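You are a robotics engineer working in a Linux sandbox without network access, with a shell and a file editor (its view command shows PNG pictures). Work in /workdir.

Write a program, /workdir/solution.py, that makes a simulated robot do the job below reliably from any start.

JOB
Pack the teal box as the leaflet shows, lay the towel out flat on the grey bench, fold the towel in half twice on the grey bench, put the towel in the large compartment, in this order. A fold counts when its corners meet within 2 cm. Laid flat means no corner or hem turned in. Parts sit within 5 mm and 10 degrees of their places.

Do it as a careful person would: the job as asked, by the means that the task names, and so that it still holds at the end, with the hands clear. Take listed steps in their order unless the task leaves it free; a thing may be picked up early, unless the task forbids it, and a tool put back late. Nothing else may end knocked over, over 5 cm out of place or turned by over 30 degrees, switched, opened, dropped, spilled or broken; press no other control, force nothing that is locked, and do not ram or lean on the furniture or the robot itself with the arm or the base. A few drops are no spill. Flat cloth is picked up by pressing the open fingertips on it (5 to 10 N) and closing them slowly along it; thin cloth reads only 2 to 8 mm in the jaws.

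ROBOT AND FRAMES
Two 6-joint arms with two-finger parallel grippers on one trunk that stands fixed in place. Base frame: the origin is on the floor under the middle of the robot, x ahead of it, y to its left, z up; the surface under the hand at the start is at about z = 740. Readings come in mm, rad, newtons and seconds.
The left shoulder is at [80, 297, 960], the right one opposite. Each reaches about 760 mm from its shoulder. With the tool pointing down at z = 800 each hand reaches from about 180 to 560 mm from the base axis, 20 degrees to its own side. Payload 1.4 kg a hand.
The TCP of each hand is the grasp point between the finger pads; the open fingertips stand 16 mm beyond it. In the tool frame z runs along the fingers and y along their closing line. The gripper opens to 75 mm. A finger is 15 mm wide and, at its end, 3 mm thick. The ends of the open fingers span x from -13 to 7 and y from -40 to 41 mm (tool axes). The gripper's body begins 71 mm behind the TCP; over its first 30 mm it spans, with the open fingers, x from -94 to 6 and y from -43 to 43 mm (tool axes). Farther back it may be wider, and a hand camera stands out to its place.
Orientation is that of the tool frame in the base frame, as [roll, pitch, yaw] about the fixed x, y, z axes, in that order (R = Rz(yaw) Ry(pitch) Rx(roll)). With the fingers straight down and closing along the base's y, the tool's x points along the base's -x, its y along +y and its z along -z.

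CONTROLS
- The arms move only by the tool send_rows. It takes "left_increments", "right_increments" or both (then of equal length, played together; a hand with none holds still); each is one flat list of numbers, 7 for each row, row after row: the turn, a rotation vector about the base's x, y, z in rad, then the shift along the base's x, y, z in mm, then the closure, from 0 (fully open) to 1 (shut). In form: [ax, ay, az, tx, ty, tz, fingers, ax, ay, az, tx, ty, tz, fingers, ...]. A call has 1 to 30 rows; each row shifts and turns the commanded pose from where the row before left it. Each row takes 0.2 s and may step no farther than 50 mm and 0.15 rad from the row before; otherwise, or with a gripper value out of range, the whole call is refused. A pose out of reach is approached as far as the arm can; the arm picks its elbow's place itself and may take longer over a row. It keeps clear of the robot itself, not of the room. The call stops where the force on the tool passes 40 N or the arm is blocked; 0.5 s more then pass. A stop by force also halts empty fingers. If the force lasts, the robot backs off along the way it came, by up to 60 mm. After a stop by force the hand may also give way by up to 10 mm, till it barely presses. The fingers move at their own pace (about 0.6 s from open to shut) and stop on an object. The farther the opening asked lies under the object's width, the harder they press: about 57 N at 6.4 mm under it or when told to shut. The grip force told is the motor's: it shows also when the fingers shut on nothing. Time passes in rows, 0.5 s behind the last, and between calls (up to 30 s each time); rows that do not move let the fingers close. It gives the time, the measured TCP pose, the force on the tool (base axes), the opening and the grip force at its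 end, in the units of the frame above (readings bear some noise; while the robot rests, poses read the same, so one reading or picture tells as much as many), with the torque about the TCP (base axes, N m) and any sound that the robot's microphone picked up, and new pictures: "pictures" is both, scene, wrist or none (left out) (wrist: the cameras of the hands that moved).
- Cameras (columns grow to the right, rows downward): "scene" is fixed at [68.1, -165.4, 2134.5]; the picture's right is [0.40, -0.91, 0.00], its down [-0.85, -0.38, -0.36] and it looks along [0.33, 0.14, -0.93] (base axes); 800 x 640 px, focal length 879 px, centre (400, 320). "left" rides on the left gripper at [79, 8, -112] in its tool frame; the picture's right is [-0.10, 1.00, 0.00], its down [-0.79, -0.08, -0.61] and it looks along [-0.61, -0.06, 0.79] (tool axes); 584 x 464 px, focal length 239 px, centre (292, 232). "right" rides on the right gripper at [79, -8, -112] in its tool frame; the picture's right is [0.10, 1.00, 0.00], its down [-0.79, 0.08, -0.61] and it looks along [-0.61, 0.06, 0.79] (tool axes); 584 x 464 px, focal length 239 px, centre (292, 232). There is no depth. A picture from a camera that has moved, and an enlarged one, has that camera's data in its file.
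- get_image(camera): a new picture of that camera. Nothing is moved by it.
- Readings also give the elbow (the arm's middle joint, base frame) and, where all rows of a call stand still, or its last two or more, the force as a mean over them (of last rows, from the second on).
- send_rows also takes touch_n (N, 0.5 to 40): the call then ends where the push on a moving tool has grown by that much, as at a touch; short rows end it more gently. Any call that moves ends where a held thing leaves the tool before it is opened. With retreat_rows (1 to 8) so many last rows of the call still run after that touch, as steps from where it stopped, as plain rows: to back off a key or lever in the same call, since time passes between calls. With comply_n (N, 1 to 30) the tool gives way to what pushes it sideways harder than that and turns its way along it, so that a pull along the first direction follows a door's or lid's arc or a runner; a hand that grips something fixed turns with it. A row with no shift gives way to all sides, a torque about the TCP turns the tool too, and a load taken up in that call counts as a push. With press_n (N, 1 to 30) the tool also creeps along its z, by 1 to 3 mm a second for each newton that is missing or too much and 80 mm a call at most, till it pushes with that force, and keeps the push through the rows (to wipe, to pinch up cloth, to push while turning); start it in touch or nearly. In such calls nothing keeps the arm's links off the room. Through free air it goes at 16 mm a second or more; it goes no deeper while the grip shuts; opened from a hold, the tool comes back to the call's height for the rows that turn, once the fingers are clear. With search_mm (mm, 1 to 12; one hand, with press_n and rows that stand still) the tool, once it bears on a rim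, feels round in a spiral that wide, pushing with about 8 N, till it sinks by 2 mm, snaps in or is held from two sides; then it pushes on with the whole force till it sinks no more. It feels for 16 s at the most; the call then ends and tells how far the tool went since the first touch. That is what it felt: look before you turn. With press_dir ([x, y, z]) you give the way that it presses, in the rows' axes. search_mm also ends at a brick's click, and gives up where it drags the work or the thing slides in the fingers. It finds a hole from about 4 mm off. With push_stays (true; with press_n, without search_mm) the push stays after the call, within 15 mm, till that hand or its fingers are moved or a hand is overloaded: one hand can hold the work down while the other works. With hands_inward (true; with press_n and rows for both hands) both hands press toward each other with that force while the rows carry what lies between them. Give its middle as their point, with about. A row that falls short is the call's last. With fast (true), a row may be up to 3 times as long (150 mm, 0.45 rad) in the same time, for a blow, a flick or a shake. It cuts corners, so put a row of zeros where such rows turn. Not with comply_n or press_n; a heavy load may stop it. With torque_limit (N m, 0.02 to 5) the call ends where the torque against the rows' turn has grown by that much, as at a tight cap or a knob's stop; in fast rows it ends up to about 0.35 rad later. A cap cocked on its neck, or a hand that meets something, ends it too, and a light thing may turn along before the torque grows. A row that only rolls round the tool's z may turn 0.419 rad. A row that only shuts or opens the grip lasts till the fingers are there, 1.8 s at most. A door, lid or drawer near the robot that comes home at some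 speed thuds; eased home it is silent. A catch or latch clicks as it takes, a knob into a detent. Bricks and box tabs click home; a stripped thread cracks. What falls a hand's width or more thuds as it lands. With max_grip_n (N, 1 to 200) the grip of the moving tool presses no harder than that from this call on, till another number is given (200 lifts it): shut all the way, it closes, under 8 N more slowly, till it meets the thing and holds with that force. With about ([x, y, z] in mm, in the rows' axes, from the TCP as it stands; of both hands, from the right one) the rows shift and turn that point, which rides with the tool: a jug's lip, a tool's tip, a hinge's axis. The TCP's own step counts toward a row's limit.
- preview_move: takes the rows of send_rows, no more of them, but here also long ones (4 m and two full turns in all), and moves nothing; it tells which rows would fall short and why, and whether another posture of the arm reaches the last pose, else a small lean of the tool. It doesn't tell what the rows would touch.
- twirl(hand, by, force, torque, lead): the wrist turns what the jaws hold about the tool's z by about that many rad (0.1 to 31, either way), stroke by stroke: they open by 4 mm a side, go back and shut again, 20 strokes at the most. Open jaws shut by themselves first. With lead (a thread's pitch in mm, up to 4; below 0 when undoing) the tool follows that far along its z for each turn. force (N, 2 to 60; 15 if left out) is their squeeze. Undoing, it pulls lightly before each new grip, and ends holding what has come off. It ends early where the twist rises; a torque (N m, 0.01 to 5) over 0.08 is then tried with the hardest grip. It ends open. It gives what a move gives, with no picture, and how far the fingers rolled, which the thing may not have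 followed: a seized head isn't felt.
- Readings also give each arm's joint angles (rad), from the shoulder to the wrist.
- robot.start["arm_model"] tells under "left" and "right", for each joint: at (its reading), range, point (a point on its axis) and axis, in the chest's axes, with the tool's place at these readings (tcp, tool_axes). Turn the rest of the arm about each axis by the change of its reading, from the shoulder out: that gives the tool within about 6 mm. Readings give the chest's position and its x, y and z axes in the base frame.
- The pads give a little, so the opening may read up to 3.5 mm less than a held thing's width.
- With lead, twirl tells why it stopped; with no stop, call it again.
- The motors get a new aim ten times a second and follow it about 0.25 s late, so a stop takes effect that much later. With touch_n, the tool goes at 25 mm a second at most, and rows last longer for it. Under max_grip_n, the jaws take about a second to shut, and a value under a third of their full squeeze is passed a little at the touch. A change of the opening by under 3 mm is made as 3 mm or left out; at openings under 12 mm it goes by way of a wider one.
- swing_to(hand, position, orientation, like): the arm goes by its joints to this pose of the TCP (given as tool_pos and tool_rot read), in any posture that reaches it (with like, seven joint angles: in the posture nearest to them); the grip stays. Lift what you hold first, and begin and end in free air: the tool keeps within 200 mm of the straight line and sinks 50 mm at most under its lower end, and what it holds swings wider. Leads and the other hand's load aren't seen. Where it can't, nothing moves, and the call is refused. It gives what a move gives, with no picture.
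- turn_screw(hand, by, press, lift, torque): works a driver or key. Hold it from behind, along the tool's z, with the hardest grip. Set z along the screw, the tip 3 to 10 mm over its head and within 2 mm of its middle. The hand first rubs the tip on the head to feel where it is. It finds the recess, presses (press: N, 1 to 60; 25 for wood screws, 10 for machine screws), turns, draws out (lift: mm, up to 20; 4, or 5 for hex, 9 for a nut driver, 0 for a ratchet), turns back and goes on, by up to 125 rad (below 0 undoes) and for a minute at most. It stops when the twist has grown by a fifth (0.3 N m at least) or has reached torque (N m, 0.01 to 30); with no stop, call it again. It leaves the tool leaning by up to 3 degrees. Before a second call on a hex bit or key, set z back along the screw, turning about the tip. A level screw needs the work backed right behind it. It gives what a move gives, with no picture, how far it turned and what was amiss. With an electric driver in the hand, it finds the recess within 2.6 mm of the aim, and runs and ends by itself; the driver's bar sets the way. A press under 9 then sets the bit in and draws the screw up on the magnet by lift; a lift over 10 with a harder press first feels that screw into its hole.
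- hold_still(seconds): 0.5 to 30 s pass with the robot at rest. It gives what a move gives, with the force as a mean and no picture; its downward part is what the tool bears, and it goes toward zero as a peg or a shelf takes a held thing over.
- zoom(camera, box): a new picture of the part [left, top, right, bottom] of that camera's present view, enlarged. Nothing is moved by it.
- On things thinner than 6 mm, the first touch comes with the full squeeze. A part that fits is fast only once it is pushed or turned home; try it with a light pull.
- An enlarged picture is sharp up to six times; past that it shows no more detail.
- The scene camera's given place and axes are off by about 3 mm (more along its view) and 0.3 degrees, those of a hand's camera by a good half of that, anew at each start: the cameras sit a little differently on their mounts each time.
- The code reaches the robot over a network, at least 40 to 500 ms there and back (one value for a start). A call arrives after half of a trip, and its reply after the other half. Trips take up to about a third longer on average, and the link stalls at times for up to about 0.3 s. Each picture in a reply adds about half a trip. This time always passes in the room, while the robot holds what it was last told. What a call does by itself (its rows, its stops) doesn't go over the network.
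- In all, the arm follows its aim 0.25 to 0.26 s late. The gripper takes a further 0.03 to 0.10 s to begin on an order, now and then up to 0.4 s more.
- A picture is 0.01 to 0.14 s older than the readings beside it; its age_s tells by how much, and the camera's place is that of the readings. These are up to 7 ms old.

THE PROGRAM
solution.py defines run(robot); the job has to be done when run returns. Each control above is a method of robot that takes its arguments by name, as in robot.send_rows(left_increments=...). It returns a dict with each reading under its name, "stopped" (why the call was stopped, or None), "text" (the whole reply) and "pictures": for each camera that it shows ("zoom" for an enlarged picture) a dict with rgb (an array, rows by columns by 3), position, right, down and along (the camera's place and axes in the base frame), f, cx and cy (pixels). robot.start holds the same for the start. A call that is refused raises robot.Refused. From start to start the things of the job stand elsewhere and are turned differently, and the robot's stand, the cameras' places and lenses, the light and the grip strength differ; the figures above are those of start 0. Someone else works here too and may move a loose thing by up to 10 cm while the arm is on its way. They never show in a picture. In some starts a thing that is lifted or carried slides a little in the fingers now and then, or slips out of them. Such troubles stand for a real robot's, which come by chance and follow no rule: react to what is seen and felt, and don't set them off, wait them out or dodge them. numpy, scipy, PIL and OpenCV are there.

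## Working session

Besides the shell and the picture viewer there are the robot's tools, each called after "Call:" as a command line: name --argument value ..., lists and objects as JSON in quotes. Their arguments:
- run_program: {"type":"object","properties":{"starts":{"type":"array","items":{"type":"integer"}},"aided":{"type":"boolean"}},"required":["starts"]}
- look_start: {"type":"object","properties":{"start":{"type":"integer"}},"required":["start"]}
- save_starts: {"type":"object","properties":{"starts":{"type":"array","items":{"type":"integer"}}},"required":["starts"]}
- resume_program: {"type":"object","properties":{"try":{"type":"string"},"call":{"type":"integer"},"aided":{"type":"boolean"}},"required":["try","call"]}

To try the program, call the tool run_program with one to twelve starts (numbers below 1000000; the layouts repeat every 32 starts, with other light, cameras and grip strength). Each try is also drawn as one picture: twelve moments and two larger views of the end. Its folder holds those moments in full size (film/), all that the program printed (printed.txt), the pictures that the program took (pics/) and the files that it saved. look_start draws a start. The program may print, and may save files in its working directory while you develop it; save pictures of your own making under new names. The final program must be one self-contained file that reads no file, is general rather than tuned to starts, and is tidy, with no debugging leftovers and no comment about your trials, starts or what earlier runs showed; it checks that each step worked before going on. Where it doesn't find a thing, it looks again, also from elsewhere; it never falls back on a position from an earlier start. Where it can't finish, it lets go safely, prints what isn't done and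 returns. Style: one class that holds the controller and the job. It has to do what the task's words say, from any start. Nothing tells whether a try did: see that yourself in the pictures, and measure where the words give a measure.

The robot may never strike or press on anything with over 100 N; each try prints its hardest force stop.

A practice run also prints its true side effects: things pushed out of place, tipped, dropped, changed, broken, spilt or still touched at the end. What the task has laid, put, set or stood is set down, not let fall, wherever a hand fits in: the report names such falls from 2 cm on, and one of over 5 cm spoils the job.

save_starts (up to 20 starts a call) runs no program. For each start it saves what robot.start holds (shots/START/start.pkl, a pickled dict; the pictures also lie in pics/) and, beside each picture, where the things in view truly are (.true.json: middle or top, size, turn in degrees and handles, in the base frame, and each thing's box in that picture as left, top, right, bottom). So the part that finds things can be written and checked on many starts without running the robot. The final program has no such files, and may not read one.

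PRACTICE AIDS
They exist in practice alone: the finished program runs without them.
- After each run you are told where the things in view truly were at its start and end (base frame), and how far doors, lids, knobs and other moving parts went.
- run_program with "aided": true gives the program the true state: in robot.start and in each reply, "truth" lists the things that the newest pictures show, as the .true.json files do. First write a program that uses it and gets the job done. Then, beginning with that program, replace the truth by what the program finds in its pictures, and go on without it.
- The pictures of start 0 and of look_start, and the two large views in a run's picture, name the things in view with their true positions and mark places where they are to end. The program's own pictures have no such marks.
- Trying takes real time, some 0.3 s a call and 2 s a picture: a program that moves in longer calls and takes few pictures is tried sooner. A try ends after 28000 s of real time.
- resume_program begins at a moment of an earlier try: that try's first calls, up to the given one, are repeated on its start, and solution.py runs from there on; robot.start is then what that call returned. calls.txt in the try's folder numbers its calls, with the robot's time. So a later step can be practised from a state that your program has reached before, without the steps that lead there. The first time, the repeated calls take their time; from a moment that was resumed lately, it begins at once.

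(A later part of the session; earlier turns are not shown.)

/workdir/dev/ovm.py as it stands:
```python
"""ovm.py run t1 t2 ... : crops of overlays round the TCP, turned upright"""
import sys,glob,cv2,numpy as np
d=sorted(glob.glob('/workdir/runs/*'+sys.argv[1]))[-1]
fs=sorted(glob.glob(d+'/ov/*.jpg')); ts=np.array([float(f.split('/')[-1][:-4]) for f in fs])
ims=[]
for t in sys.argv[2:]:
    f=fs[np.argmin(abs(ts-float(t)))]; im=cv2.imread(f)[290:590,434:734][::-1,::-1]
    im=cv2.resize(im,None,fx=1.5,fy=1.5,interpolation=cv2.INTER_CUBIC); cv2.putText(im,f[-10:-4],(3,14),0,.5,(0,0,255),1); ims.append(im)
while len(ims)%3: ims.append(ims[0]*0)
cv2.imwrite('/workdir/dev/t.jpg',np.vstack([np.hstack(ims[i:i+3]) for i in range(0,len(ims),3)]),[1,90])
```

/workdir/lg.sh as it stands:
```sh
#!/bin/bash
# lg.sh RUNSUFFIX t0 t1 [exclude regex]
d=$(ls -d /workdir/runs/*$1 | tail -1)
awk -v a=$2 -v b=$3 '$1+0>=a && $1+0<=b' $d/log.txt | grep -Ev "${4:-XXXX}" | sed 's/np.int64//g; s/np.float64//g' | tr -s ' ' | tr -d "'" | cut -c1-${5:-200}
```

Call:
run_program --starts '[0,1,16,30,31,13]'

```text
start 0: the program ran to its end; ended at 1006 s after 531 calls; force stops 0; side effects: none; picture: runs/017_start0/film.png
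truly, at the start (base frame, mm): foam inlay middle [635.0, 134.0, 750.0], turned 85.0 degrees; orange lotion bottle middle [376.0, 214.0, 772.0], turned 136.0 degrees; blue lotion bottle middle [534.0, 235.0, 772.0], turned -24.0 degrees; green lotion bottle middle [272.0, 22.0, 772.0], turned -104.0 degrees; red lotion bottle middle [483.0, 174.0, 772.0], turned 137.0 degrees; purple wrapped soap middle [333.0, 145.0, 762.0], turned 62.0 degrees; pink wrapped soap middle [491.0, 114.0, 762.0], turned 138.0 degrees; cream wrapped soap middle [290.0, 210.0, 762.0], turned 22.0 degrees; towel middle [428.0, -43.0, 762.0], its own corners [[413.0, 33.0, 766.0], [473.0, -33.0, 743.0], [455.0, 34.0, 743.0], [333.0, -156.0, 744.0]], 27% lying open; grey bench top [595.0, -230.0, 740.0], turned -90.0 degrees; large compartment top [392.0, 380.0, 744.0], turned -90.0 degrees; teal box middle [440.0, 380.0, 758.0], turned -90.0 degrees; pink sample box middle [445.0, 605.0, 748.0], turned 0.0 degrees; white mailer right inner wall middle [310.0, 621.0, 741.0], turned to 0.0 degrees (shut 90.0, open 0.0)
truly, at the end (base frame, mm): foam inlay middle [539.0, 377.0, 754.0], turned -90.0 degrees; orange lotion bottle middle [560.0, 447.0, 776.0], turned -164.0 degrees; blue lotion bottle middle [560.0, 401.0, 776.0], turned 9.0 degrees; green lotion bottle middle [559.0, 354.0, 776.0], turned -43.0 degrees; red lotion bottle middle [559.0, 308.0, 776.0], turned 138.0 degrees; purple wrapped soap middle [346.0, 135.0, 762.0], turned 65.0 degrees; pink wrapped soap middle [517.0, 376.0, 766.0], turned 90.0 degrees; cream wrapped soap middle [517.0, 313.0, 766.0], turned 90.0 degrees; towel middle [428.0, -43.0, 762.0], its own corners [[413.0, 33.0, 766.0], [473.0, -33.0,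 743.0], [455.0, 34.0, 743.0], [333.0, -156.0, 744.0]], 27% lying open; grey bench top [595.0, -230.0, 740.0], turned -90.0 degrees; large compartment top [390.0, 378.0, 744.0], turned -90.0 degrees; teal box middle [438.0, 378.0, 758.0], turned -90.0 degrees; yellow t-shirt middle [497.0, -440.0, 762.0], its own corners (two of the hem, then the upper outer ends) [[447.0, -463.0, 743.0], [501.0, -434.0, 742.0], [530.0, -502.0, 741.0], [453.0, -325.0, 741.0]], the middle of its top edge [543.0, -405.0, 742.0], 22% lying open; folded yellow t-shirt middle [440.0, -845.0, 771.0], turned -89.0 degrees
truly, parts that move: white mailer right inner wall turns from 90 (shut) to 0 (open) degrees: 0 at the start, 0 to 0 on the way, 0 at the end; white mailer right wall top turns from 90 (shut) to 0 (open) degrees: 0 at the start, 0 to 0 on the way, 0 at the end; white mailer right outer wall turns from 90 (shut) to 0 (open) degrees: -0 at the start, -0 to -0 on the way, -0 at the end; white mailer right back ear turns from 90 (shut) to 0 (open) degrees: 0 at the start, 0 to 0 on the way, 0 at the end; white mailer right lid wing turns from 90 (shut) to 0 (open) degrees: 0 at the start, 0 to 0 on the way, 0 at the end; white mailer right front ear turns from 90 (shut) to 0 (open) degrees: -0 at the start, -0 to -0 on the way, -0 at the end; white mailer front wall turns from 90 (shut) to 0 (open) degrees: 0 at the start, 0 to 0 on the way, 0 at the end
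the cream is not where it was
the purple does not go into its place
the purple does not go into its place
the box is not where it was
the box is not where it was
the box is not where it was
the box is not where it was
the box is not where it was
the box is not where it was
Setback('the purple is not in its place') <FrameSummary file /workdir/dev/main.py, line 1355 in pack>

start 1: the program ran to its end; ended at 742 s after 438 calls; force stops 0; side effects: none; picture: runs/017_start1/film.png
truly, at the start (base frame, mm): foam inlay middle [609.0, 97.0, 750.0], turned -83.0 degrees; orange lotion bottle middle [320.0, 7.0, 772.0], turned -13.0 degrees; blue lotion bottle middle [515.0, 74.0, 772.0], turned -130.0 degrees; green lotion bottle middle [488.0, 140.0, 772.0], turned 9.0 degrees; red lotion bottle middle [395.0, 97.0, 772.0], turned 72.0 degrees; purple wrapped soap middle [434.0, 173.0, 762.0], turned -12.0 degrees; pink wrapped soap middle [322.0, 150.0, 762.0], turned 94.0 degrees; cream wrapped soap middle [367.0, 169.0, 762.0], turned -87.0 degrees; towel middle [447.0, -83.0, 762.0], its own corners [[423.0, -16.0, 775.0], [490.0, -78.0, 742.0], [474.0, -8.0, 743.0], [332.0, -158.0, 743.0]], 24% lying open; grey bench top [645.0, -280.0, 740.0], turned -90.0 degrees; large compartment top [442.0, 330.0, 744.0], turned -90.0 degrees; teal box middle [490.0, 330.0, 758.0], turned -90.0 degrees
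truly, at the end (base frame, mm): foam inlay middle [588.0, 328.0, 754.0], turned -90.0 degrees; orange lotion bottle middle [609.0, 397.0, 776.0], turned 75.0 degrees; blue lotion bottle middle [608.0, 353.0, 776.0], turned -100.0 degrees; green lotion bottle middle [608.0, 304.0, 776.0], turned 41.0 degrees; red lotion bottle middle [608.0, 258.0, 776.0], turned 73.0 degrees; purple wrapped soap middle [565.0, 392.0, 766.0], turned 90.0 degrees; pink wrapped soap middle [566.0, 329.0, 766.0], turned 89.0 degrees; cream wrapped soap middle [568.0, 265.0, 766.0], turned -90.0 degrees; towel middle [447.0, -83.0, 762.0], its own corners [[423.0, -16.0, 775.0], [490.0, -78.0, 742.0], [474.0, -8.0, 743.0], [332.0, -158.0, 743.0]], 24% lying open; grey bench top [645.0, -280.0, 740.0], turned -90.0 degrees; large compartment top [440.0, 329.0, 744.0], turned -90.0 degrees; pink sample box middle [495.0, 555.0, 748.0], turned 0.0 degrees
truly, parts that move: white mailer right inner wall turns from 90 (shut) to 0 (open) degrees: 0 at the start, 0 to 0 on the way, 0 at the end; white mailer right lid wing turns from 90 (shut) to 0 (open) degrees: 0 at the start, 0 to 0 on the way, 0 at the end; white mailer tuck flap turns from 90 (shut) to 0 (open) degrees: -0 at the start, -0 to -0 on the way, -0 at the end; white mailer right wall top turns from 90 (shut) to 0 (open) degrees: 0 at the start, 0 to 0 on the way, 0 at the end; white mailer right back ear turns from 90 (shut) to 0 (open) degrees: 0 at the start, 0 to 0 on the way, 0 at the end; white mailer right front ear turns from 90 (shut) to 0 (open) degrees: -0 at the start, -0 to -0 on the way, -0 at the end; white mailer front wall turns from 90 (shut) to 0 (open) degrees: 0 at the start, 0 to 0 on the way, 0 at the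 end; white mailer right outer wall turns from 90 (shut) to 0 (open) degrees: -0 at the start, -0 to -0 on the way, -0 at the end
the arm was stopped (stopped in row 5 (left hand): the held thing left the tool; the commanded pose is now the measured one)
the cream does not go into its place
the arm was stopped (stopped in row 6 (left hand): the held thing left the tool; the commanded pose is now the measured one)

start 16: the program ran to its end; ended at 682 s after 460 calls; force stops 0; side effects: none; picture: runs/017_start16/film.png
truly, at the start (base frame, mm): foam inlay middle [631.0, 28.0, 750.0], turned -88.0 degrees; orange lotion bottle middle [486.0, 87.0, 772.0], turned 87.0 degrees; blue lotion bottle middle [530.0, 31.0, 772.0], turned -94.0 degrees; green lotion bottle middle [541.0, 84.0, 772.0], turned 175.0 degrees; red lotion bottle middle [488.0, 136.0, 772.0], turned -115.0 degrees; purple wrapped soap middle [408.0, 114.0, 762.0], turned 108.0 degrees; pink wrapped soap middle [716.0, -67.0, 762.0], turned -93.0 degrees; cream wrapped soap middle [338.0, 99.0, 762.0], turned -53.0 degrees; towel middle [481.0, -121.0, 763.0], its own corners [[452.0, -49.0, 767.0], [517.0, -110.0, 742.0], [498.0, -51.0, 743.0], [379.0, -214.0, 743.0]], 24% lying open; grey bench top [645.0, -330.0, 740.0], turned -90.0 degrees; large compartment top [442.0, 280.0, 744.0], turned -90.0 degrees; teal box middle [490.0, 280.0, 758.0], turned -90.0 degrees; white mailer right inner wall middle [360.0, 521.0, 741.0], turned to 0.0 degrees (shut 90.0, open 0.0)
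truly, at the end (base frame, mm): foam inlay middle [584.0, 275.0, 754.0], turned -90.0 degrees; orange lotion bottle middle [607.0, 345.0, 776.0], turned 71.0 degrees; blue lotion bottle middle [606.0, 298.0, 776.0], turned -63.0 degrees; green lotion bottle middle [607.0, 251.0, 776.0], turned -170.0 degrees; red lotion bottle middle [607.0, 205.0, 776.0], turned -113.0 degrees; purple wrapped soap middle [562.0, 338.0, 766.0], turned 91.0 degrees; pink wrapped soap middle [564.0, 274.0, 766.0], turned -90.0 degrees; cream wrapped soap middle [564.0, 212.0, 766.0], turned -90.0 degrees; towel middle [481.0, -120.0, 763.0], its own corners [[452.0, -49.0, 767.0], [517.0, -110.0, 742.0], [498.0, -51.0, 743.0], [379.0, -214.0, 743.0]], 24% lying open; grey bench top [645.0, -330.0, 740.0], turned -90.0 degrees; large compartment top [436.0, 275.0, 744.0], turned -90.0 degrees; white mailer right outer wall middle [360.0, 590.0, 741.0], turned to -0.0 degrees (shut 90.0, open 0.0); white mailer right wall top middle [360.0, 555.0, 741.0], turned to 0.0 degrees (shut 90.0, open 0.0); white mailer right inner wall middle [360.0, 521.0, 741.0], turned to 0.0 degrees (shut 90.0, open 0.0); white mailer right back ear middle [447.0, 600.0, 741.0], turned to 0.0 degrees (shut 90.0, open 0.0); white mailer back wall middle [448.0, 710.0, 741.0], turned to -0.0 degrees (shut 90.0, open 0.0)
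truly, parts that move: white mailer right inner wall turns from 90 (shut) to 0 (open) degrees: 0 at the start, 0 to 0 on the way, 0 at the end; white mailer right outer wall turns from 90 (shut) to 0 (open) degrees: -0 at the start, -0 to -0 on the way, -0 at the end; white mailer right wall top turns from 90 (shut) to 0 (open) degrees: 0 at the start, 0 to 0 on the way, 0 at the end; white mailer right back ear turns from 90 (shut) to 0 (open) degrees: 0 at the start, 0 to 0 on the way, 0 at the end; white mailer back wall turns from 90 (shut) to 0 (open) degrees: -0 at the start, -0 to -0 on the way, -0 at the end; white mailer right lid wing turns from 90 (shut) to 0 (open) degrees: 0 at the start, 0 to 0 on the way, 0 at the end; white mailer right front ear turns from 90 (shut) to 0 (open) degrees: -0 at the start, -0 to -0 on the way, -0 at the end; white mailer front wall turns from 90 (shut) to 0 (open) degrees: 0 at the start, 0 to 0 on the way, 0 at the end
the box is not where it was

start 30: the program ran to its end; ended at 324 s after 177 calls; force stops 0; side effects: none; picture: runs/017_start30/film.png
truly, at the start (base frame, mm): foam inlay middle [498.0, 170.0, 750.0], turned -88.0 degrees; orange lotion bottle middle [176.0, 182.0, 772.0], turned -73.0 degrees; blue lotion bottle middle [398.0, 187.0, 772.0], turned -164.0 degrees; green lotion bottle middle [369.0, 237.0, 772.0], turned 70.0 degrees; red lotion bottle middle [312.0, 273.0, 772.0], turned -176.0 degrees; purple wrapped soap middle [304.0, 175.0, 762.0], turned -91.0 degrees; pink wrapped soap middle [237.0, 261.0, 762.0], turned 90.0 degrees; cream wrapped soap middle [174.0, 242.0, 762.0], turned -158.0 degrees; towel middle [290.0, -27.0, 762.0], its own corners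 [[270.0, 46.0, 762.0], [332.0, -18.0, 742.0], [307.0, 50.0, 743.0], [195.0, -127.0, 743.0]], 24% lying open; grey bench top [495.0, -180.0, 740.0], turned -90.0 degrees; large compartment top [292.0, 430.0, 744.0], turned -90.0 degrees; yellow t-shirt middle [397.0, -390.0, 762.0], its own corners (two of the hem, then the upper outer ends) [[346.0, -413.0, 743.0], [401.0, -384.0, 742.0], [429.0, -452.0, 741.0], [353.0, -275.0, 741.0]], the middle of its top edge [442.0, -355.0, 742.0], 22% lying open; teal box middle [340.0, 430.0, 758.0], turned -90.0 degrees; gift box leaflet middle [682.0, 336.0, 873.0], turned -97.0 degrees
truly, at the end (base frame, mm): foam inlay middle [440.0, 429.0, 754.0], turned -90.0 degrees; orange lotion bottle middle [176.0, 182.0, 772.0], turned -73.0 degrees; blue lotion bottle middle [462.0, 453.0, 776.0], turned -87.0 degrees; green lotion bottle middle [461.0, 406.0, 776.0], turned 134.0 degrees; red lotion bottle middle [460.0, 360.0, 776.0], turned -172.0 degrees; purple wrapped soap middle [304.0, 175.0, 762.0], turned -91.0 degrees; pink wrapped soap middle [237.0, 261.0, 762.0], turned 90.0 degrees; cream wrapped soap middle [174.0, 242.0, 762.0], turned -158.0 degrees; towel middle [290.0, -27.0, 762.0], its own corners [[270.0, 46.0, 762.0], [332.0, -18.0, 742.0], [307.0, 50.0, 743.0], [195.0, -127.0, 743.0]], 24% lying open; grey bench top [495.0, -180.0, 740.0], turned -90.0 degrees; large compartment top [292.0, 430.0, 744.0], turned -90.0 degrees; teal box middle [340.0, 430.0, 758.0], turned -90.0 degrees; folded yellow t-shirt middle [340.0, -795.0, 771.0], turned -89.0 degrees; folded yellow t-shirt middle [350.0, -791.0, 750.0], turned -91.0 degrees; yellow t-shirt middle [397.0, -390.0, 762.0], its own corners (two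 of the hem, then the upper outer ends) [[346.0, -413.0, 743.0], [401.0, -384.0, 742.0], [429.0, -452.0, 741.0], [353.0, -275.0, 741.0]], the middle of its top edge [442.0, -355.0, 742.0], 22% lying open
truly, parts that move: white mailer right back ear turns from 90 (shut) to 0 (open) degrees: 0 at the start, 0 to 0 on the way, 0 at the end; white mailer right lid wing turns from 90 (shut) to 0 (open) degrees: 0 at the start, 0 to 0 on the way, 0 at the end; white mailer right inner wall turns from 90 (shut) to 0 (open) degrees: 0 at the start, 0 to 0 on the way, 0 at the end; white mailer right wall top turns from 90 (shut) to 0 (open) degrees: 0 at the start, 0 to 0 on the way, 0 at the end; white mailer right outer wall turns from 90 (shut) to 0 (open) degrees: -0 at the start, -0 to -0 on the way, -0 at the end; white mailer right front ear turns from 90 (shut) to 0 (open) degrees: -0 at the start, -0 to -0 on the way, -0 at the end
the orange is not where it was
the orange is not where it was
the orange is not where it was
the orange is not where it was
the orange is not where it was
the orange is not where it was
the orange is not where it was
the orange is not where it was
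Setback('the orange is not in its place') <FrameSummary file /workdir/dev/main.py, line 1355 in pack>

start 31: the program ran to its end; ended at 207 s after 120 calls; force stops 0; side effects: none; picture: runs/017_start31/film.png
truly, at the start (base frame, mm): foam inlay middle [512.0, 97.0, 750.0], turned -73.0 degrees; orange lotion bottle middle [204.0, 123.0, 772.0], turned -151.0 degrees; blue lotion bottle middle [384.0, 117.0, 772.0], turned -94.0 degrees; green lotion bottle middle [172.0, 244.0, 772.0], turned -52.0 degrees; red lotion bottle middle [308.0, 190.0, 772.0], turned -85.0 degrees; purple wrapped soap middle [244.0, 192.0, 762.0], turned 132.0 degrees; pink wrapped soap middle [389.0, 204.0, 762.0], turned 123.0 degrees; cream wrapped soap middle [326.0, 123.0, 762.0], turned 93.0 degrees; towel middle [333.0, -61.0, 762.0], its own corners [[303.0, 7.0, 755.0], [369.0, -53.0, 742.0], [352.0, 9.0, 743.0], [229.0, -154.0, 743.0]], 23% lying open; grey bench top [495.0, -230.0, 740.0], turned -90.0 degrees; large compartment top [292.0, 380.0, 744.0], turned -90.0 degrees; yellow t-shirt middle [397.0, -440.0, 762.0], its own corners (two of the hem, then the upper outer ends) [[346.0, -463.0, 743.0], [401.0, -434.0, 742.0], [429.0, -502.0, 741.0], [353.0, -325.0, 741.0]], the middle of its top edge [442.0, -405.0, 742.0], 22% lying open; teal box middle [340.0, 380.0, 758.0], turned -90.0 degrees; gift box leaflet middle [705.0, 126.0, 873.0], turned -91.0 degrees; pink sample box middle [345.0, 605.0, 748.0], turned 0.0 degrees
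truly, at the end (base frame, mm): foam inlay middle [440.0, 380.0, 754.0], turned -90.0 degrees; orange lotion bottle middle [204.0, 123.0, 772.0], turned -151.0 degrees; blue lotion bottle middle [384.0, 117.0, 772.0], turned -94.0 degrees; green lotion bottle middle [172.0, 244.0, 772.0], turned -52.0 degrees; red lotion bottle middle [461.0, 311.0, 776.0], turned -79.0 degrees; purple wrapped soap middle [244.0, 192.0, 762.0], turned 132.0 degrees; pink wrapped soap middle [389.0, 204.0, 762.0], turned 123.0 degrees; cream wrapped soap middle [326.0, 123.0, 762.0], turned 93.0 degrees; towel middle [333.0, -61.0, 762.0], its own corners [[303.0, 7.0, 755.0], [369.0, -53.0, 742.0], [352.0, 9.0, 743.0], [229.0, -154.0, 743.0]], 23% lying open; grey bench top [495.0, -230.0, 740.0], turned -90.0 degrees; large compartment top [292.0, 380.0, 744.0], turned -90.0 degrees; white mailer right inner wall middle [210.0, 621.0, 741.0], turned to 0.0 degrees (shut 90.0, open 0.0); white mailer right wall top middle [210.0, 655.0, 741.0], turned to 0.0 degrees (shut 90.0, open 0.0); white mailer right front ear middle [123.0, 700.0, 741.0], turned to -0.0 degrees (shut 90.0, open 0.0); white mailer right outer wall middle [210.0, 690.0, 741.0], turned to -0.0 degrees (shut 90.0, open 0.0); white mailer right back ear middle [297.0, 700.0, 741.0], turned to 0.0 degrees (shut 90.0, open 0.0)
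truly, parts that move: white mailer right back ear turns from 90 (shut) to 0 (open) degrees: 0 at the start, 0 to 0 on the way, 0 at the end; white mailer front wall turns from 90 (shut) to 0 (open) degrees: 0 at the start, 0 to 0 on the way, 0 at the end; white mailer back wall turns from 90 (shut) to 0 (open) degrees: -0 at the start, -0 to -0 on the way, -0 at the end; white mailer right inner wall turns from 90 (shut) to 0 (open) degrees: 0 at the start, 0 to 0 on the way, 0 at the end; white mailer right wall top turns from 90 (shut) to 0 (open) degrees: 0 at the start, 0 to 0 on the way, 0 at the end; white mailer right front ear turns from 90 (shut) to 0 (open) degrees: -0 at the start, -0 to -0 on the way, -0 at the end; white mailer right outer wall turns from 90 (shut) to 0 (open) degrees: -0 at the start, -0 to -0 on the way, -0 at the end; white mailer right lid wing turns from 90 (shut) to 0 (open) degrees: 0 at the start, 0 to 0 on the way, 0 at the end
no hand reaches the green
no hand reaches the green
no hand reaches the green
no hand reaches the green
no hand reaches the green
no hand reaches the green
no hand reaches the green
no hand reaches the green
Setback('the green is not in its place') <FrameSummary file /workdir/dev/main.py, line 1355 in pack>

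start 13: the program ran to its end; ended at 605 s after 317 calls; force stops 0; side effects: none; picture: runs/017_start13/film.png
truly, at the start (base frame, mm): foam inlay middle [635.0, 195.0, 750.0], turned -90.0 degrees; orange lotion bottle middle [375.0, 201.0, 772.0], turned -8.0 degrees; blue lotion bottle middle [318.0, 107.0, 772.0], turned 100.0 degrees; green lotion bottle middle [711.0, 201.0, 772.0], turned -10.0 degrees; red lotion bottle middle [321.0, 281.0, 772.0], turned 2.0 degrees; purple wrapped soap middle [428.0, 163.0, 762.0], turned -75.0 degrees; pink wrapped soap middle [548.0, 237.0, 762.0], turned 113.0 degrees; cream wrapped soap middle [429.0, 280.0, 762.0], turned -82.0 degrees; towel middle [478.0, 7.0, 762.0], its own corners [[463.0, 83.0, 766.0], [523.0, 17.0, 743.0], [505.0, 84.0, 743.0], [383.0, -106.0, 744.0]], 27% lying open; grey bench top [645.0, -180.0, 740.0], turned -90.0 degrees; large compartment top [442.0, 430.0, 744.0], turned -90.0 degrees; teal box middle [490.0, 430.0, 758.0], turned -90.0 degrees
truly, at the end (base frame, mm): foam inlay middle [589.0, 429.0, 754.0], turned -90.0 degrees; orange lotion bottle middle [611.0, 501.0, 776.0], turned 25.0 degrees; blue lotion bottle middle [611.0, 453.0, 776.0], turned 118.0 degrees; green lotion bottle middle [610.0, 406.0, 776.0], turned -40.0 degrees; red lotion bottle middle [612.0, 359.0, 776.0], turned -9.0 degrees; purple wrapped soap middle [428.0, 163.0, 762.0], turned -75.0 degrees; pink wrapped soap middle [548.0, 237.0, 762.0], turned 113.0 degrees; cream wrapped soap middle [574.0, 367.0, 774.0], turned -90.0 degrees; towel middle [478.0, 7.0, 762.0], its own corners [[463.0, 83.0, 766.0], [523.0, 17.0, 743.0], [505.0, 84.0, 743.0], [383.0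, -106.0, 744.0]], 27% lying open; grey bench top [645.0, -180.0, 740.0], turned -90.0 degrees; large compartment top [441.0, 430.0, 744.0], turned -90.0 degrees; white mailer right front ear middle [273.0, 750.0, 741.0], turned to -0.0 degrees (shut 90.0, open 0.0); white mailer right inner wall middle [360.0, 671.0, 741.0], turned to 0.0 degrees (shut 90.0, open 0.0); white mailer right wall top middle [360.0, 705.0, 741.0], turned to 0.0 degrees (shut 90.0, open 0.0); white mailer right outer wall middle [360.0, 740.0, 741.0], turned to -0.0 degrees (shut 90.0, open 0.0); white mailer front wall middle [272.0, 860.0, 741.0], turned to 0.0 degrees (shut 90.0, open 0.0)
truly, parts that move: white mailer right front ear turns from 90 (shut) to 0 (open) degrees: -0 at the start, -0 to -0 on the way, -0 at the end; white mailer right inner wall turns from 90 (shut) to 0 (open) degrees: 0 at the start, 0 to 0 on the way, 0 at the end; white mailer right wall top turns from 90 (shut) to 0 (open) degrees: 0 at the start, 0 to 0 on the way, 0 at the end; white mailer right outer wall turns from 90 (shut) to 0 (open) degrees: -0 at the start, -0 to -0 on the way, -0 at the end; white mailer front wall turns from 90 (shut) to 0 (open) degrees: 0 at the start, 0 to 0 on the way, 0 at the end; white mailer right lid wing turns from 90 (shut) to 0 (open) degrees: 0 at the start, 0 to 0 on the way, 0 at the end; white mailer right back ear turns from 90 (shut) to 0 (open) degrees: 0 at the start, 0 to 0 on the way, 0 at the end
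the cream does not go into its place
the cream does not go into its place
no hand reaches the cream
no hand reaches the cream
no hand reaches the cream
no hand reaches the cream
no hand reaches the cream
Setback('the cream is not in its place') <FrameSummary file /workdir/dev/main.py, line 1355 in pack>
```

```bash
cd /workdir; grep -n "plan\|SETBACK\|seat \|not in" runs/017_start13/log.txt | sed 's/np.int64//g' | cut -c1-150 | head -40; ./lg.sh 017_start13 340 430 'track|preview' 170 | head -70
```

```text
49:93 plan inlay 2 0.77 [('left', 91, 0, [590.0, 424.0, 754.0], 0)]
74:144 seat inlay [2.31 0.48 0.13] 0.31
84:149 plan red 2 0.46 [('left', 26, 0, [612.0, 353.0, 776.0], 0)]
103:186 seat red [-0.02  0.93 -2.08] 0.97
113:192 plan green 2 2.15 [('left', 31, 0, [610.0, 400.0, 776.0], -1)]
132:229 seat green [ 0.26  0.72 -1.9 ] 0.33
142:235 plan blue 2 1.18 [('left', 28, 0, [610.0, 447.0, 776.0], 0)]
164:281 seat blue [-0.15  0.44 -0.47] 0.89
174:287 plan orange 2 2.19 [('left', 27, 0, [610.0, 495.0, 776.0], 0)]
196:332 seat orange [-0.66 -0.31  0.78] 1.12
206:337 plan cream 6 1.59 [('left', 24, 0, [567.0, 362.0, 766.0], -1)]
229:382 seat cream [-1.06 -0.7   4.21] 0.92
239:387 plan cream 6 3.13 [('left', 24, 0, [567.0, 362.0, 766.0], 0)]
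257:425 not in [-0.01  0.02 -0.   -3.15 -0.23 37.69]
265:440 not in [ 0.    0.03  0.   -2.84 -0.86 34.38]
272:451 not in [ 0.    0.02  0.01 -2.25  0.03 30.38]
281:465 not in [-0.01 -0.01 -0.   -2.02 -0.23 37.12]
289:480 not in [ 0.    0.04 -0.01 -2.97 -2.1  33.87]
290:482 SETBACK the cream does not go into its place
304:499 plan cream 6 4.5 [('left', 26, 2, [568.0, 360.0, 766.0], 0)]
322:529 not in [ 0.01  0.01 -0.01 -3.29  1.28 41.44]
329:538 not in [-0.01  0.02  0.   -2.19 -1.99 30.4 ]
337:553 not in [ 0.    0.02  0.01 -1.55  0.43 31.41]
344:561 not in [-0.01  0.01  0.   -1.61  0.14 33.99]
353:572 not in [-0.    0.01  0.   -1.64 -1.16 35.26]
354:574 SETBACK the cream does not go into its place
371:595 plan cream 6 inf None
372:595 plan cream 429 inf None
373:595 plan cream 1202 inf None
374:595 SETBACK no hand reaches the cream
384:595 plan cream 6 inf None
385:595 plan cream 429 inf None
386:595 plan cream 1202 inf None
387:595 SETBACK no hand reaches the cream
397:595 plan cream 6 inf None
398:595 plan cream 429 inf None
399:595 plan cream 1202 inf None
400:595 SETBACK no hand reaches the cream
410:595 plan cream 6 inf None
411:595 plan cream 429 inf None
343 look left [-0.1 -0.09 -0.12 0.5 0.38 -0.12] {box: (230, 0.9), inlay: (127, 0.93), red: (11, 0.82), blue: (33, 0.67), orange: (64, 1.0), cream: (163, 0.88), pink: (85,
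346 approach [-0.62 -1.03 -2.07]
346 look left [-0.12 0.13 -0.04 0.05 0.12 0.01] {box: (206, 0.69), inlay: (72, 1.0), red: (27, 1.0), orange: (58, 1.0), cream: (164, 0.96), pink: (59, 1.0), purple: (164,
349 approach [-1.06 -0.93 -1.13]
352 grip 41.4 19.4
352 hold 135 0.92 [ 0.56 0.21 -0.11 0.41 -0.02 0.25] 41.4
352 look left [ 0.01 0.1 0.07 0.56 -0.14 -0.07] {box: (176, 0.64), inlay: (66, 0.97), blue: (13, 1.0), orange: (22, 1.0), pink: (39, 1.0), purple: (165, 1.0)}
358 hold 136 0.71 [-0.2 -0.11 -0.01 0.52 0.33 -0.64] 41.4
358 slid? 141 0.94 [-0.41 -3.36 -0.16 2.21 0.55 -3.15] 84.42 55.38
358 look left [-0.27 -0.03 -0.15 0.6 -0.87 -0.45] {box: (178, 0.96), inlay: (208, 0.99), green: (36, 0.69), blue: (66, 0.58), orange: (67, 0.99), pink: (132, 1.0)}
361 hold 141 0.96 [ 0.05 0.47 -0.04 0.52 -0.08 -0.36] 41.4
361 look left [-0.2 0.21 -0. 0.08 0.28 0.02] {box: (163, 0.96), inlay: (185, 1.0), green: (16, 1.0), blue: (64, 0.69), orange: (67, 1.0), pink: (132, 1.0)}
364 approach [ 2.98 -2.63 1.94]
367 approach [-1.57 1.45 -3.09]
370 approach [-1.54 1.25 0.82]
373 approach [1.52 0.17 3.23]
374 stage (13,) [-0.15 0.77 2.39] [-0.6 -0.7 0.5]
376 stage 0 [-0.6 -0.24 2.06] [-0.3 -0.2 3.5]
376 hold 91 0.81 [-0.12 -0.04 -0.16 0.46 0.05 -0.56] 41.4
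376 look left [-0.3 0.09 -0.04 0.45 -0.06 0.1 ] {box: (134, 0.9), inlay: (173, 0.97), red: (60, 0.83), green: (18, 0.72), blue: (62, 0.71), orange: (61, 1.0), pink: (133,
382 look left [-0.3 0.32 0.05 -0.13 0.8 -0.03] {box: (209, 0.93), inlay: (228, 0.97), red: (78, 0.65), green: (55, 0.48), blue: (65, 0.8), orange: (65, 1.0), cream: (118,
382 seat cream [-1.06 -0.7 4.21] 0.92
387 plan cream 6 3.13 [(left, 24, 0, [567.0, 362.0, 766.0], 0)]
393 look left [-0.24 0.28 0.01 -0.1 -0.46 -0.2 ] {box: (203, 0.95), inlay: (224, 0.97), red: (77, 0.81), green: (59, 0.63), blue: (65, 0.8), orange: (65, 1.0), cream: (11
397 approach [-1.42 1.67 -2.68]
397 look left [-0.19 0.1 -0.11 0.63 -0.54 -0.22] {box: (173, 0.93), inlay: (208, 0.96), red: (73, 0.79), green: (39, 0.36), blue: (64, 0.67), orange: (67, 1.0), cream: (1
402 approach [-0.83 1.25 -2.24]
404 grip 41.4 18.5
404 hold 88 0.82 [-0.02 0.01 -0.05 0.95 0.55 0.91] 41.4
404 look left [-0.27 0.15 -0.12 0.62 -0.31 -0.27] {box: (150, 0.93), inlay: (168, 0.98), red: (61, 0.87), blue: (63, 0.71), orange: (64, 1.0), pink: (133, 1.0)}
410 hold 138 0.86 [ 0.39 -1.39 -0.53 -0.58 -0.01 0.45] 41.4
410 look left [-0.18 -0.07 -0.18 0.9 -0.1 -0.71] {box: (174, 0.96), inlay: (208, 1.0), green: (40, 0.8), blue: (65, 0.77), orange: (67, 1.0), pink: (132, 1.0)}
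412 hold 136 1.0 [ 0.53 -0.74 -0.04 -0.66 -0.16 0.72] 41.4
412 look left [-0.12 0.04 -0.12 0.29 0.66 -0.38] {box: (160, 0.97), inlay: (180, 1.0), green: (17, 1.0), blue: (64, 0.67), orange: (68, 1.0), pink: (132, 1.0)}
415 approach [ 4.74 -1.17 2.34]
418 approach [-4.71 0.4 -5.92]
420 approach [1.28 1.77 1.77]
424 approach [-1.57 -1.29 -1.38]
425 stage (13,) [1.8 0.39 9.64] [ 0.5 -0.8 8.9]
425 not in [-0.01 0.02 -0. -3.15 -0.23 37.69]
427 hold 135 0.95 [ 0.23 -0.02 0.04 -1.93 -0.17 -1.35] 41.4
427 look left [-0.19 0.1 0.02 -0.2 0.38 0.3 ] {box: (159, 0.96), inlay: (175, 0.99), red: (4, 0.08), green: (14, 1.0), blue: (65, 0.71), orange: (67, 1.0), pink: (132, 1.
429 approach [ 0.86 1.63 -0.75]
```

```bash
cd /workdir; python dev/ovm.py 017_start13 352 358 361 376 382 427
```

```text
(no output)
```

View /workdir/dev/t.jpg

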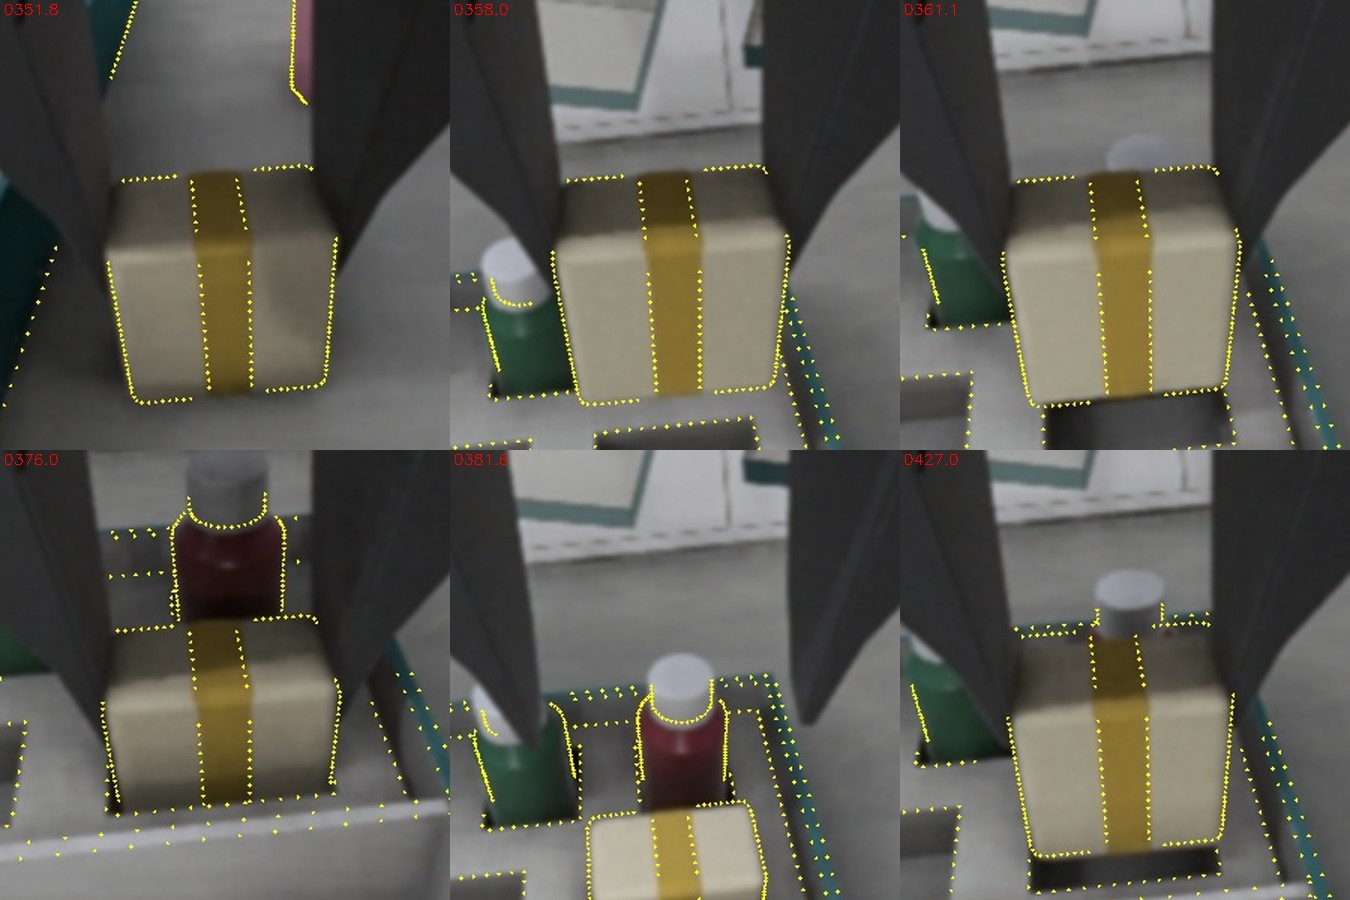

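```bash
cd /workdir; f(){ grep "$2" runs/017_start$1/log.txt | sed 's/np.int64//g' | tr -s ' ' | tr -d "'"| cut -c1-${4:-200} | tail -$3; echo; }; f 0 "SETBACK\|look" 14 170; f 30 "SETBACK\|look\|track orange" 4 260; f 31 "green\|preview" 12 260 | head -8;  f 31 "preview" 2 400; f 1 "stop" 2 300; f 16 "SETBACK" 2
```

```text
924 look left [-0.33 0.01 0.26 -0.48 0.16 0.59] {box: (133, 0.67), inlay: (40, 0.33), red: (62, 0.19), green: (24, 0.19), cream: (93, 0.05), pink: (4, 0.0), purple: (164,
928 look left [-0.33 -0.17 0.09 -0.67 -0.39 0.66] {box: (117, 0.81), inlay: (22, 0.34), red: (56, 0.15), cream: (43, 0.08), purple: (163, 0.99)}
935 look left [-0.47 0.06 0.02 -0.56 -0.45 0.4 ] {box: (104, 0.84), inlay: (20, 0.05), red: (23, 0.0), cream: (17, 0.04)}
941 look left [ 0.1 0.25 -0.02 -1.21 -0.34 -0.96] {box: (201, 0.65), inlay: (133, 0.15), red: (65, 0.19), green: (68, 0.13), blue: (22, 0.08), cream: (99, 0.0), pink: (97
941 SETBACK the box is not where it was
947 look left [-0.15 0.04 0.31 -0.47 0.42 0.28] {box: (133, 0.65), inlay: (40, 0.36), red: (61, 0.21), green: (27, 0.15), cream: (93, 0.04), pink: (6, 0.0)}
952 look left [-0.4 0.11 0.25 -0.89 0.29 0.39] {box: (114, 0.85), inlay: (20, 0.28), red: (41, 0.08), cream: (29, 0.15)}
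970 look left [-0.31 0.01 0.23 -0.53 0.18 0.47] {box: (130, 0.76), inlay: (38, 0.35), red: (64, 0.21), green: (24, 0.16), cream: (94, 0.03), pink: (2, 0.0), purple: (163,
975 look left [-0.2 -0.33 -0.07 0.09 0.1 0.62] {box: (117, 0.81), inlay: (22, 0.11), red: (50, 0.33), cream: (42, 0.04), purple: (163, 0.98)}
982 look left [-0.3 -0.13 0.09 -0.46 -0.11 0.61] {box: (99, 0.89), inlay: (20, 0.13), red: (22, 0.0), cream: (15, 0.0)}
988 look left [ 0.63 -0.45 0.51 2.61 2.14 -0.54] {box: (196, 0.61), inlay: (171, 0.26), red: (66, 0.21), green: (67, 0.3), blue: (33, 0.09), cream: (97, 0.25), pink: (98,
988 SETBACK the box is not where it was
994 look left [-0.29 0.04 0.05 -0.27 0.53 0.29] {box: (130, 0.82), inlay: (33, 0.22), red: (61, 0.13), green: (19, 0.05), cream: (93, 0.03)}
999 look left [-0.38 0.15 0.2 -0.79 0.39 0.49] {box: (113, 0.85), inlay: (20, 0.15), red: (33, 0.06), cream: (24, 0.12)}

310 SETBACK the orange is not where it was
319 track orange 85 0.95 [167.22 180.29 772.5 ] [ 0.81 2.68 -0. ]
324 look left [-0.09 -0.15 0.12 -0.2 -0.55 -0.04] {box: (206, 0.8), inlay: (161, 0.99), blue: (44, 0.95), orange: (142, 0.47), cream: (131, 0.51), pink: (163, 1.0), purple: (163, 1.0)}
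324 SETBACK the orange is not where it was

192 track green 138 0.64 [168.64 243.89 770.83] [0.03 0.14 0. ]
192 plan green 2 1.59 [(left, 21, 0, [457.0, 357.0, 776.0], 0)]
192 preview left hand would fall short: row 10 (row 10: the arm would meet the robots body; short by 72.0 mm and 0.0 rad; no clear posture reaches the last pose from here; it does with the tool turned by [0.0, 0.262, 0.0] rad about the base axes)
192 plan green 2 3.15 [(left, 20, 0, [457.0, 357.0, 776.0], 0)]
192 preview left hand would fall short: row 10 (row 10: the arm would meet the robots body; short by 53.0 mm and 0.0 rad; no clear posture reaches the last pose from here; it does with the tool turned by [-0.192, 0.192, 0.017] rad about the base axes)
192 plan green 2 3.62 [(left, 19, 0, [457.0, 357.0, 776.0], 0)]
192 preview left hand would fall short: row 10 (row 10: the arm would meet the robots body; short by 31.0 mm and 0.0 rad; no clear posture reaches the last pose from here; it does with the tool turned by [-0.175, 0.192, 0.035] rad about the base axes)
192 plan green 2 inf None
192 preview left hand would fall short: row 10 (row 10: the arm would meet the robots body; short by 53.0 mm and 0.0 rad; no clear posture reaches the last pose from here; it does with the tool turned by [-0.192, 0.192, 0.017] rad about the base axes)
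192 preview left hand would fall short: row 10 (row 10: the arm would meet the robots body; short by 31.0 mm and 0.0 rad; no clear posture reaches the last pose from here; it does with the tool turned by [-0.175, 0.192, 0.035] rad about the base axes)

565 stop t: 564.8
566 SETBACK the arm was stopped (stopped in row 6 (left hand): the held thing left the tool; the commanded pose is now the measured one)

596 SETBACK the box is not where it was
```

```bash
cd /workdir; grep -n "SETBACK\|seat " runs/017_start1/log.txt | cut -c1-80 | tr '\n' ';'; echo; t=$(grep -m1 "SETBACK" runs/017_start1/log.txt | cut -d' ' -f1); ./lg.sh 017_start1 $((t-12)) $((t+8)) 'preview|^left|^right' 150; ./lg.sh 017_start1 552 566 'track|preview|^left|^right' 150;  ./lg.sh 017_start0 900 922 'XX' 150 | grep track; ./lg.sh 017_start16 585 597 'track|preview' 250
```

```text
78:141 seat inlay [ 0.12  0.27 -0.06] 0.14;108:182 seat red [ 0.08  0.13 -3.19] 0.57;143:234 seat green [-0.61 -0.45 -1.9 ] 1.14;175:281 seat blue [-0.5   0.81 -2.44] 0.68;216:338 seat orange [-0.5  -0.22 -2.4 ] 0.7;253:361 SETBACK the arm was stopped (stopped in row 5 (left hand): the held thin;321:463 SETBACK the cream does not go into its place;367:538 seat cream [-0.61  0.24  3.14] 0.54;404:566 SETBACK the arm was stopped (stopped in row 6 (left hand): the held thin;465:655 seat pink [-0.91  0.74  0.31] 0.61;517:736 seat purple [ 3.14  0.89 -0.58] 0.67;
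350 look left [ 0.16 -0.34 0.01 0.12 0.16 -0.31] {box: (277, 0.72), inlay: (60, 1.0), orange: (63, 1.0), cream: (162, 0.92), pink: (132, 1.0), purple:
353 approach [ 0.73 2.34 -1.19]
353 look left [ 0.25 -0.1 -0.17 0.28 -0.28 -0.67] {box: (214, 0.57), inlay: (51, 0.91), orange: (29, 1.0), cream: (149, 0.93), pink: (164, 1.0), purpl
355 approach [ 1.32 1.04 -0.22]
358 grip 41.4 19.5
358 hold 101 0.94 [ 0.01 -0.33 0.03 0.33 0.04 -0.12] 41.4
358 look left [ 0.13 0.06 0. 0.67 -0.48 -0.23] {box: (163, 0.53), inlay: (25, 0.96), pink: (164, 0.97), purple: (95, 0.97)}
360 stop t: 360.1
361 SETBACK the arm was stopped (stopped in row 5 (left hand): the held thing left the tool; the commanded pose is now the measured one)
369 track box 461 1.0 [492.56 326.51 740. ] [-0.03 -0.05 -0. ]
369 track inlay 240 1.0 [592.64 326.23 754.01] [-1.42 -0.74 -0. ]
369 track red 74 0.72 [612.8 258.25 776.01] [-1.58 2.44 -0. ]
369 track green 77 0.65 [612.37 303.43 776.01] [-1.85 0.63 -0. ]
369 track blue 78 0.63 [612.25 351.96 776.02] [-1.8 2.16 -0. ]
369 track orange 78 1.0 [612.12 396.19 776.03] [-1.77 -0.62 -0. ]
369 track cream 132 0.33 [373.36 171. 807.91] [ 2.68 2.68 -0. ]
369 find cream 0.81
369 track cream 132 0.98 [372.03 165.55 762. ] [ 0.26 -0.4 -0. ]
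369 track pink 133 1.0 [328.1 147.02 762. ] [ 0.05 -0.14 -0. ]
369 track purple 164 1.0 [440.1 170.66 762. ] [ 0.06 -0.01 -0. ]
369 plan cream 6 1.63 [(left, 24, 0, [571.0, 263.0, 766.0], 0)]
552 approach [ 1.25 0.87 -1.54]
552 look left [ 0.2 0.1 -0.11 -0.88 -0.54 0.09] {box: (187, 0.68), inlay: (53, 0.83), orange: (5, 1.0), pink: (164, 1.0), purple: (135, 0.98)}
555 approach [ 0.53 -0.18 -0.53]
558 grip 41.4 19.6
558 hold 135 1.0 [ 0.19 -0.76 -0.32 0.54 -0.17 -0.58] 41.4
558 look left [ 0.2 -0.06 -0.06 -0.99 -0.59 -0.05] {box: (139, 0.67), inlay: (27, 0.38), purple: (97, 0.93)}
565 stop t: 564.8
566 SETBACK the arm was stopped (stopped in row 6 (left hand): the held thing left the tool; the commanded pose is now the measured one)
918 track box 468 0.56 [393.47 371.36 740. ] [-0.01 -0.01 -0. ]
918 track inlay 327 0.29 [498.31 372.87 754. ] [3.34 1.64 0. ]
918 track red 92 0.28 [513.77 302.83 775.99] [-2.61 2.13 -0. ]
918 track green 91 0.37 [513.57 350.68 775.99] [-2.87 2.98 0. ]
918 track blue 91 0.14 [517.87 393.2 776. ] [ 1.37 -1.51 -0. ]
918 track orange 90 0.0 [516.4 441.82 776. ] [-0.16 0.12 0. ]
918 track cream 96 0.15 [471.4 307.63 765.99] [-1.99 -0.63 -0. ]
918 track pink 96 0.0 [473.47 371.26 766. ] [0. 0. 0.]
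918 track purple 132 0.98 [337.77 134.3 763.15] [1.49 0.87 0. ]
586 approach [-3.24 -0.62 -4.56]
588 approach [-1.6 0.57 -0.29]
590 approach [1.11 1.2 2.73]
591 stage (13,) [-0.02 -1.17 7.57] [ 0.5 -0.3 8.7]
591 not in [ 0. 0.01 0.01 -0.39 -0.15 32.78]
593 hold 118 0.97 [-0.61 -0. -0.06 -0.22 -0.01 0.27] 41.4
593 look left [-0.19 0.83 -1.14 -9.2 1.2 0.72] {box: (176, 0.85), inlay: (106, 0.65), red: (59, 0.63), green: (60, 0.64), blue: (15, 0.53), orange: (37, 0.91), cream: (96, 0.99), pink: (96, 0.76)}
596 hold 135 0.96 [-0.27 0.39 -0.1 -0.18 -0.07 0.43] 41.4
596 look left [ 0.04 0.22 -0.31 -1.82 0.42 0.05] {box: (141, 0.81), inlay: (153, 0.22), red: (62, 0.21), green: (65, 0.06), blue: (18, 0.26), cream: (96, 0.18), pink: (96, 0.18)}
596 SETBACK the box is not where it was
```

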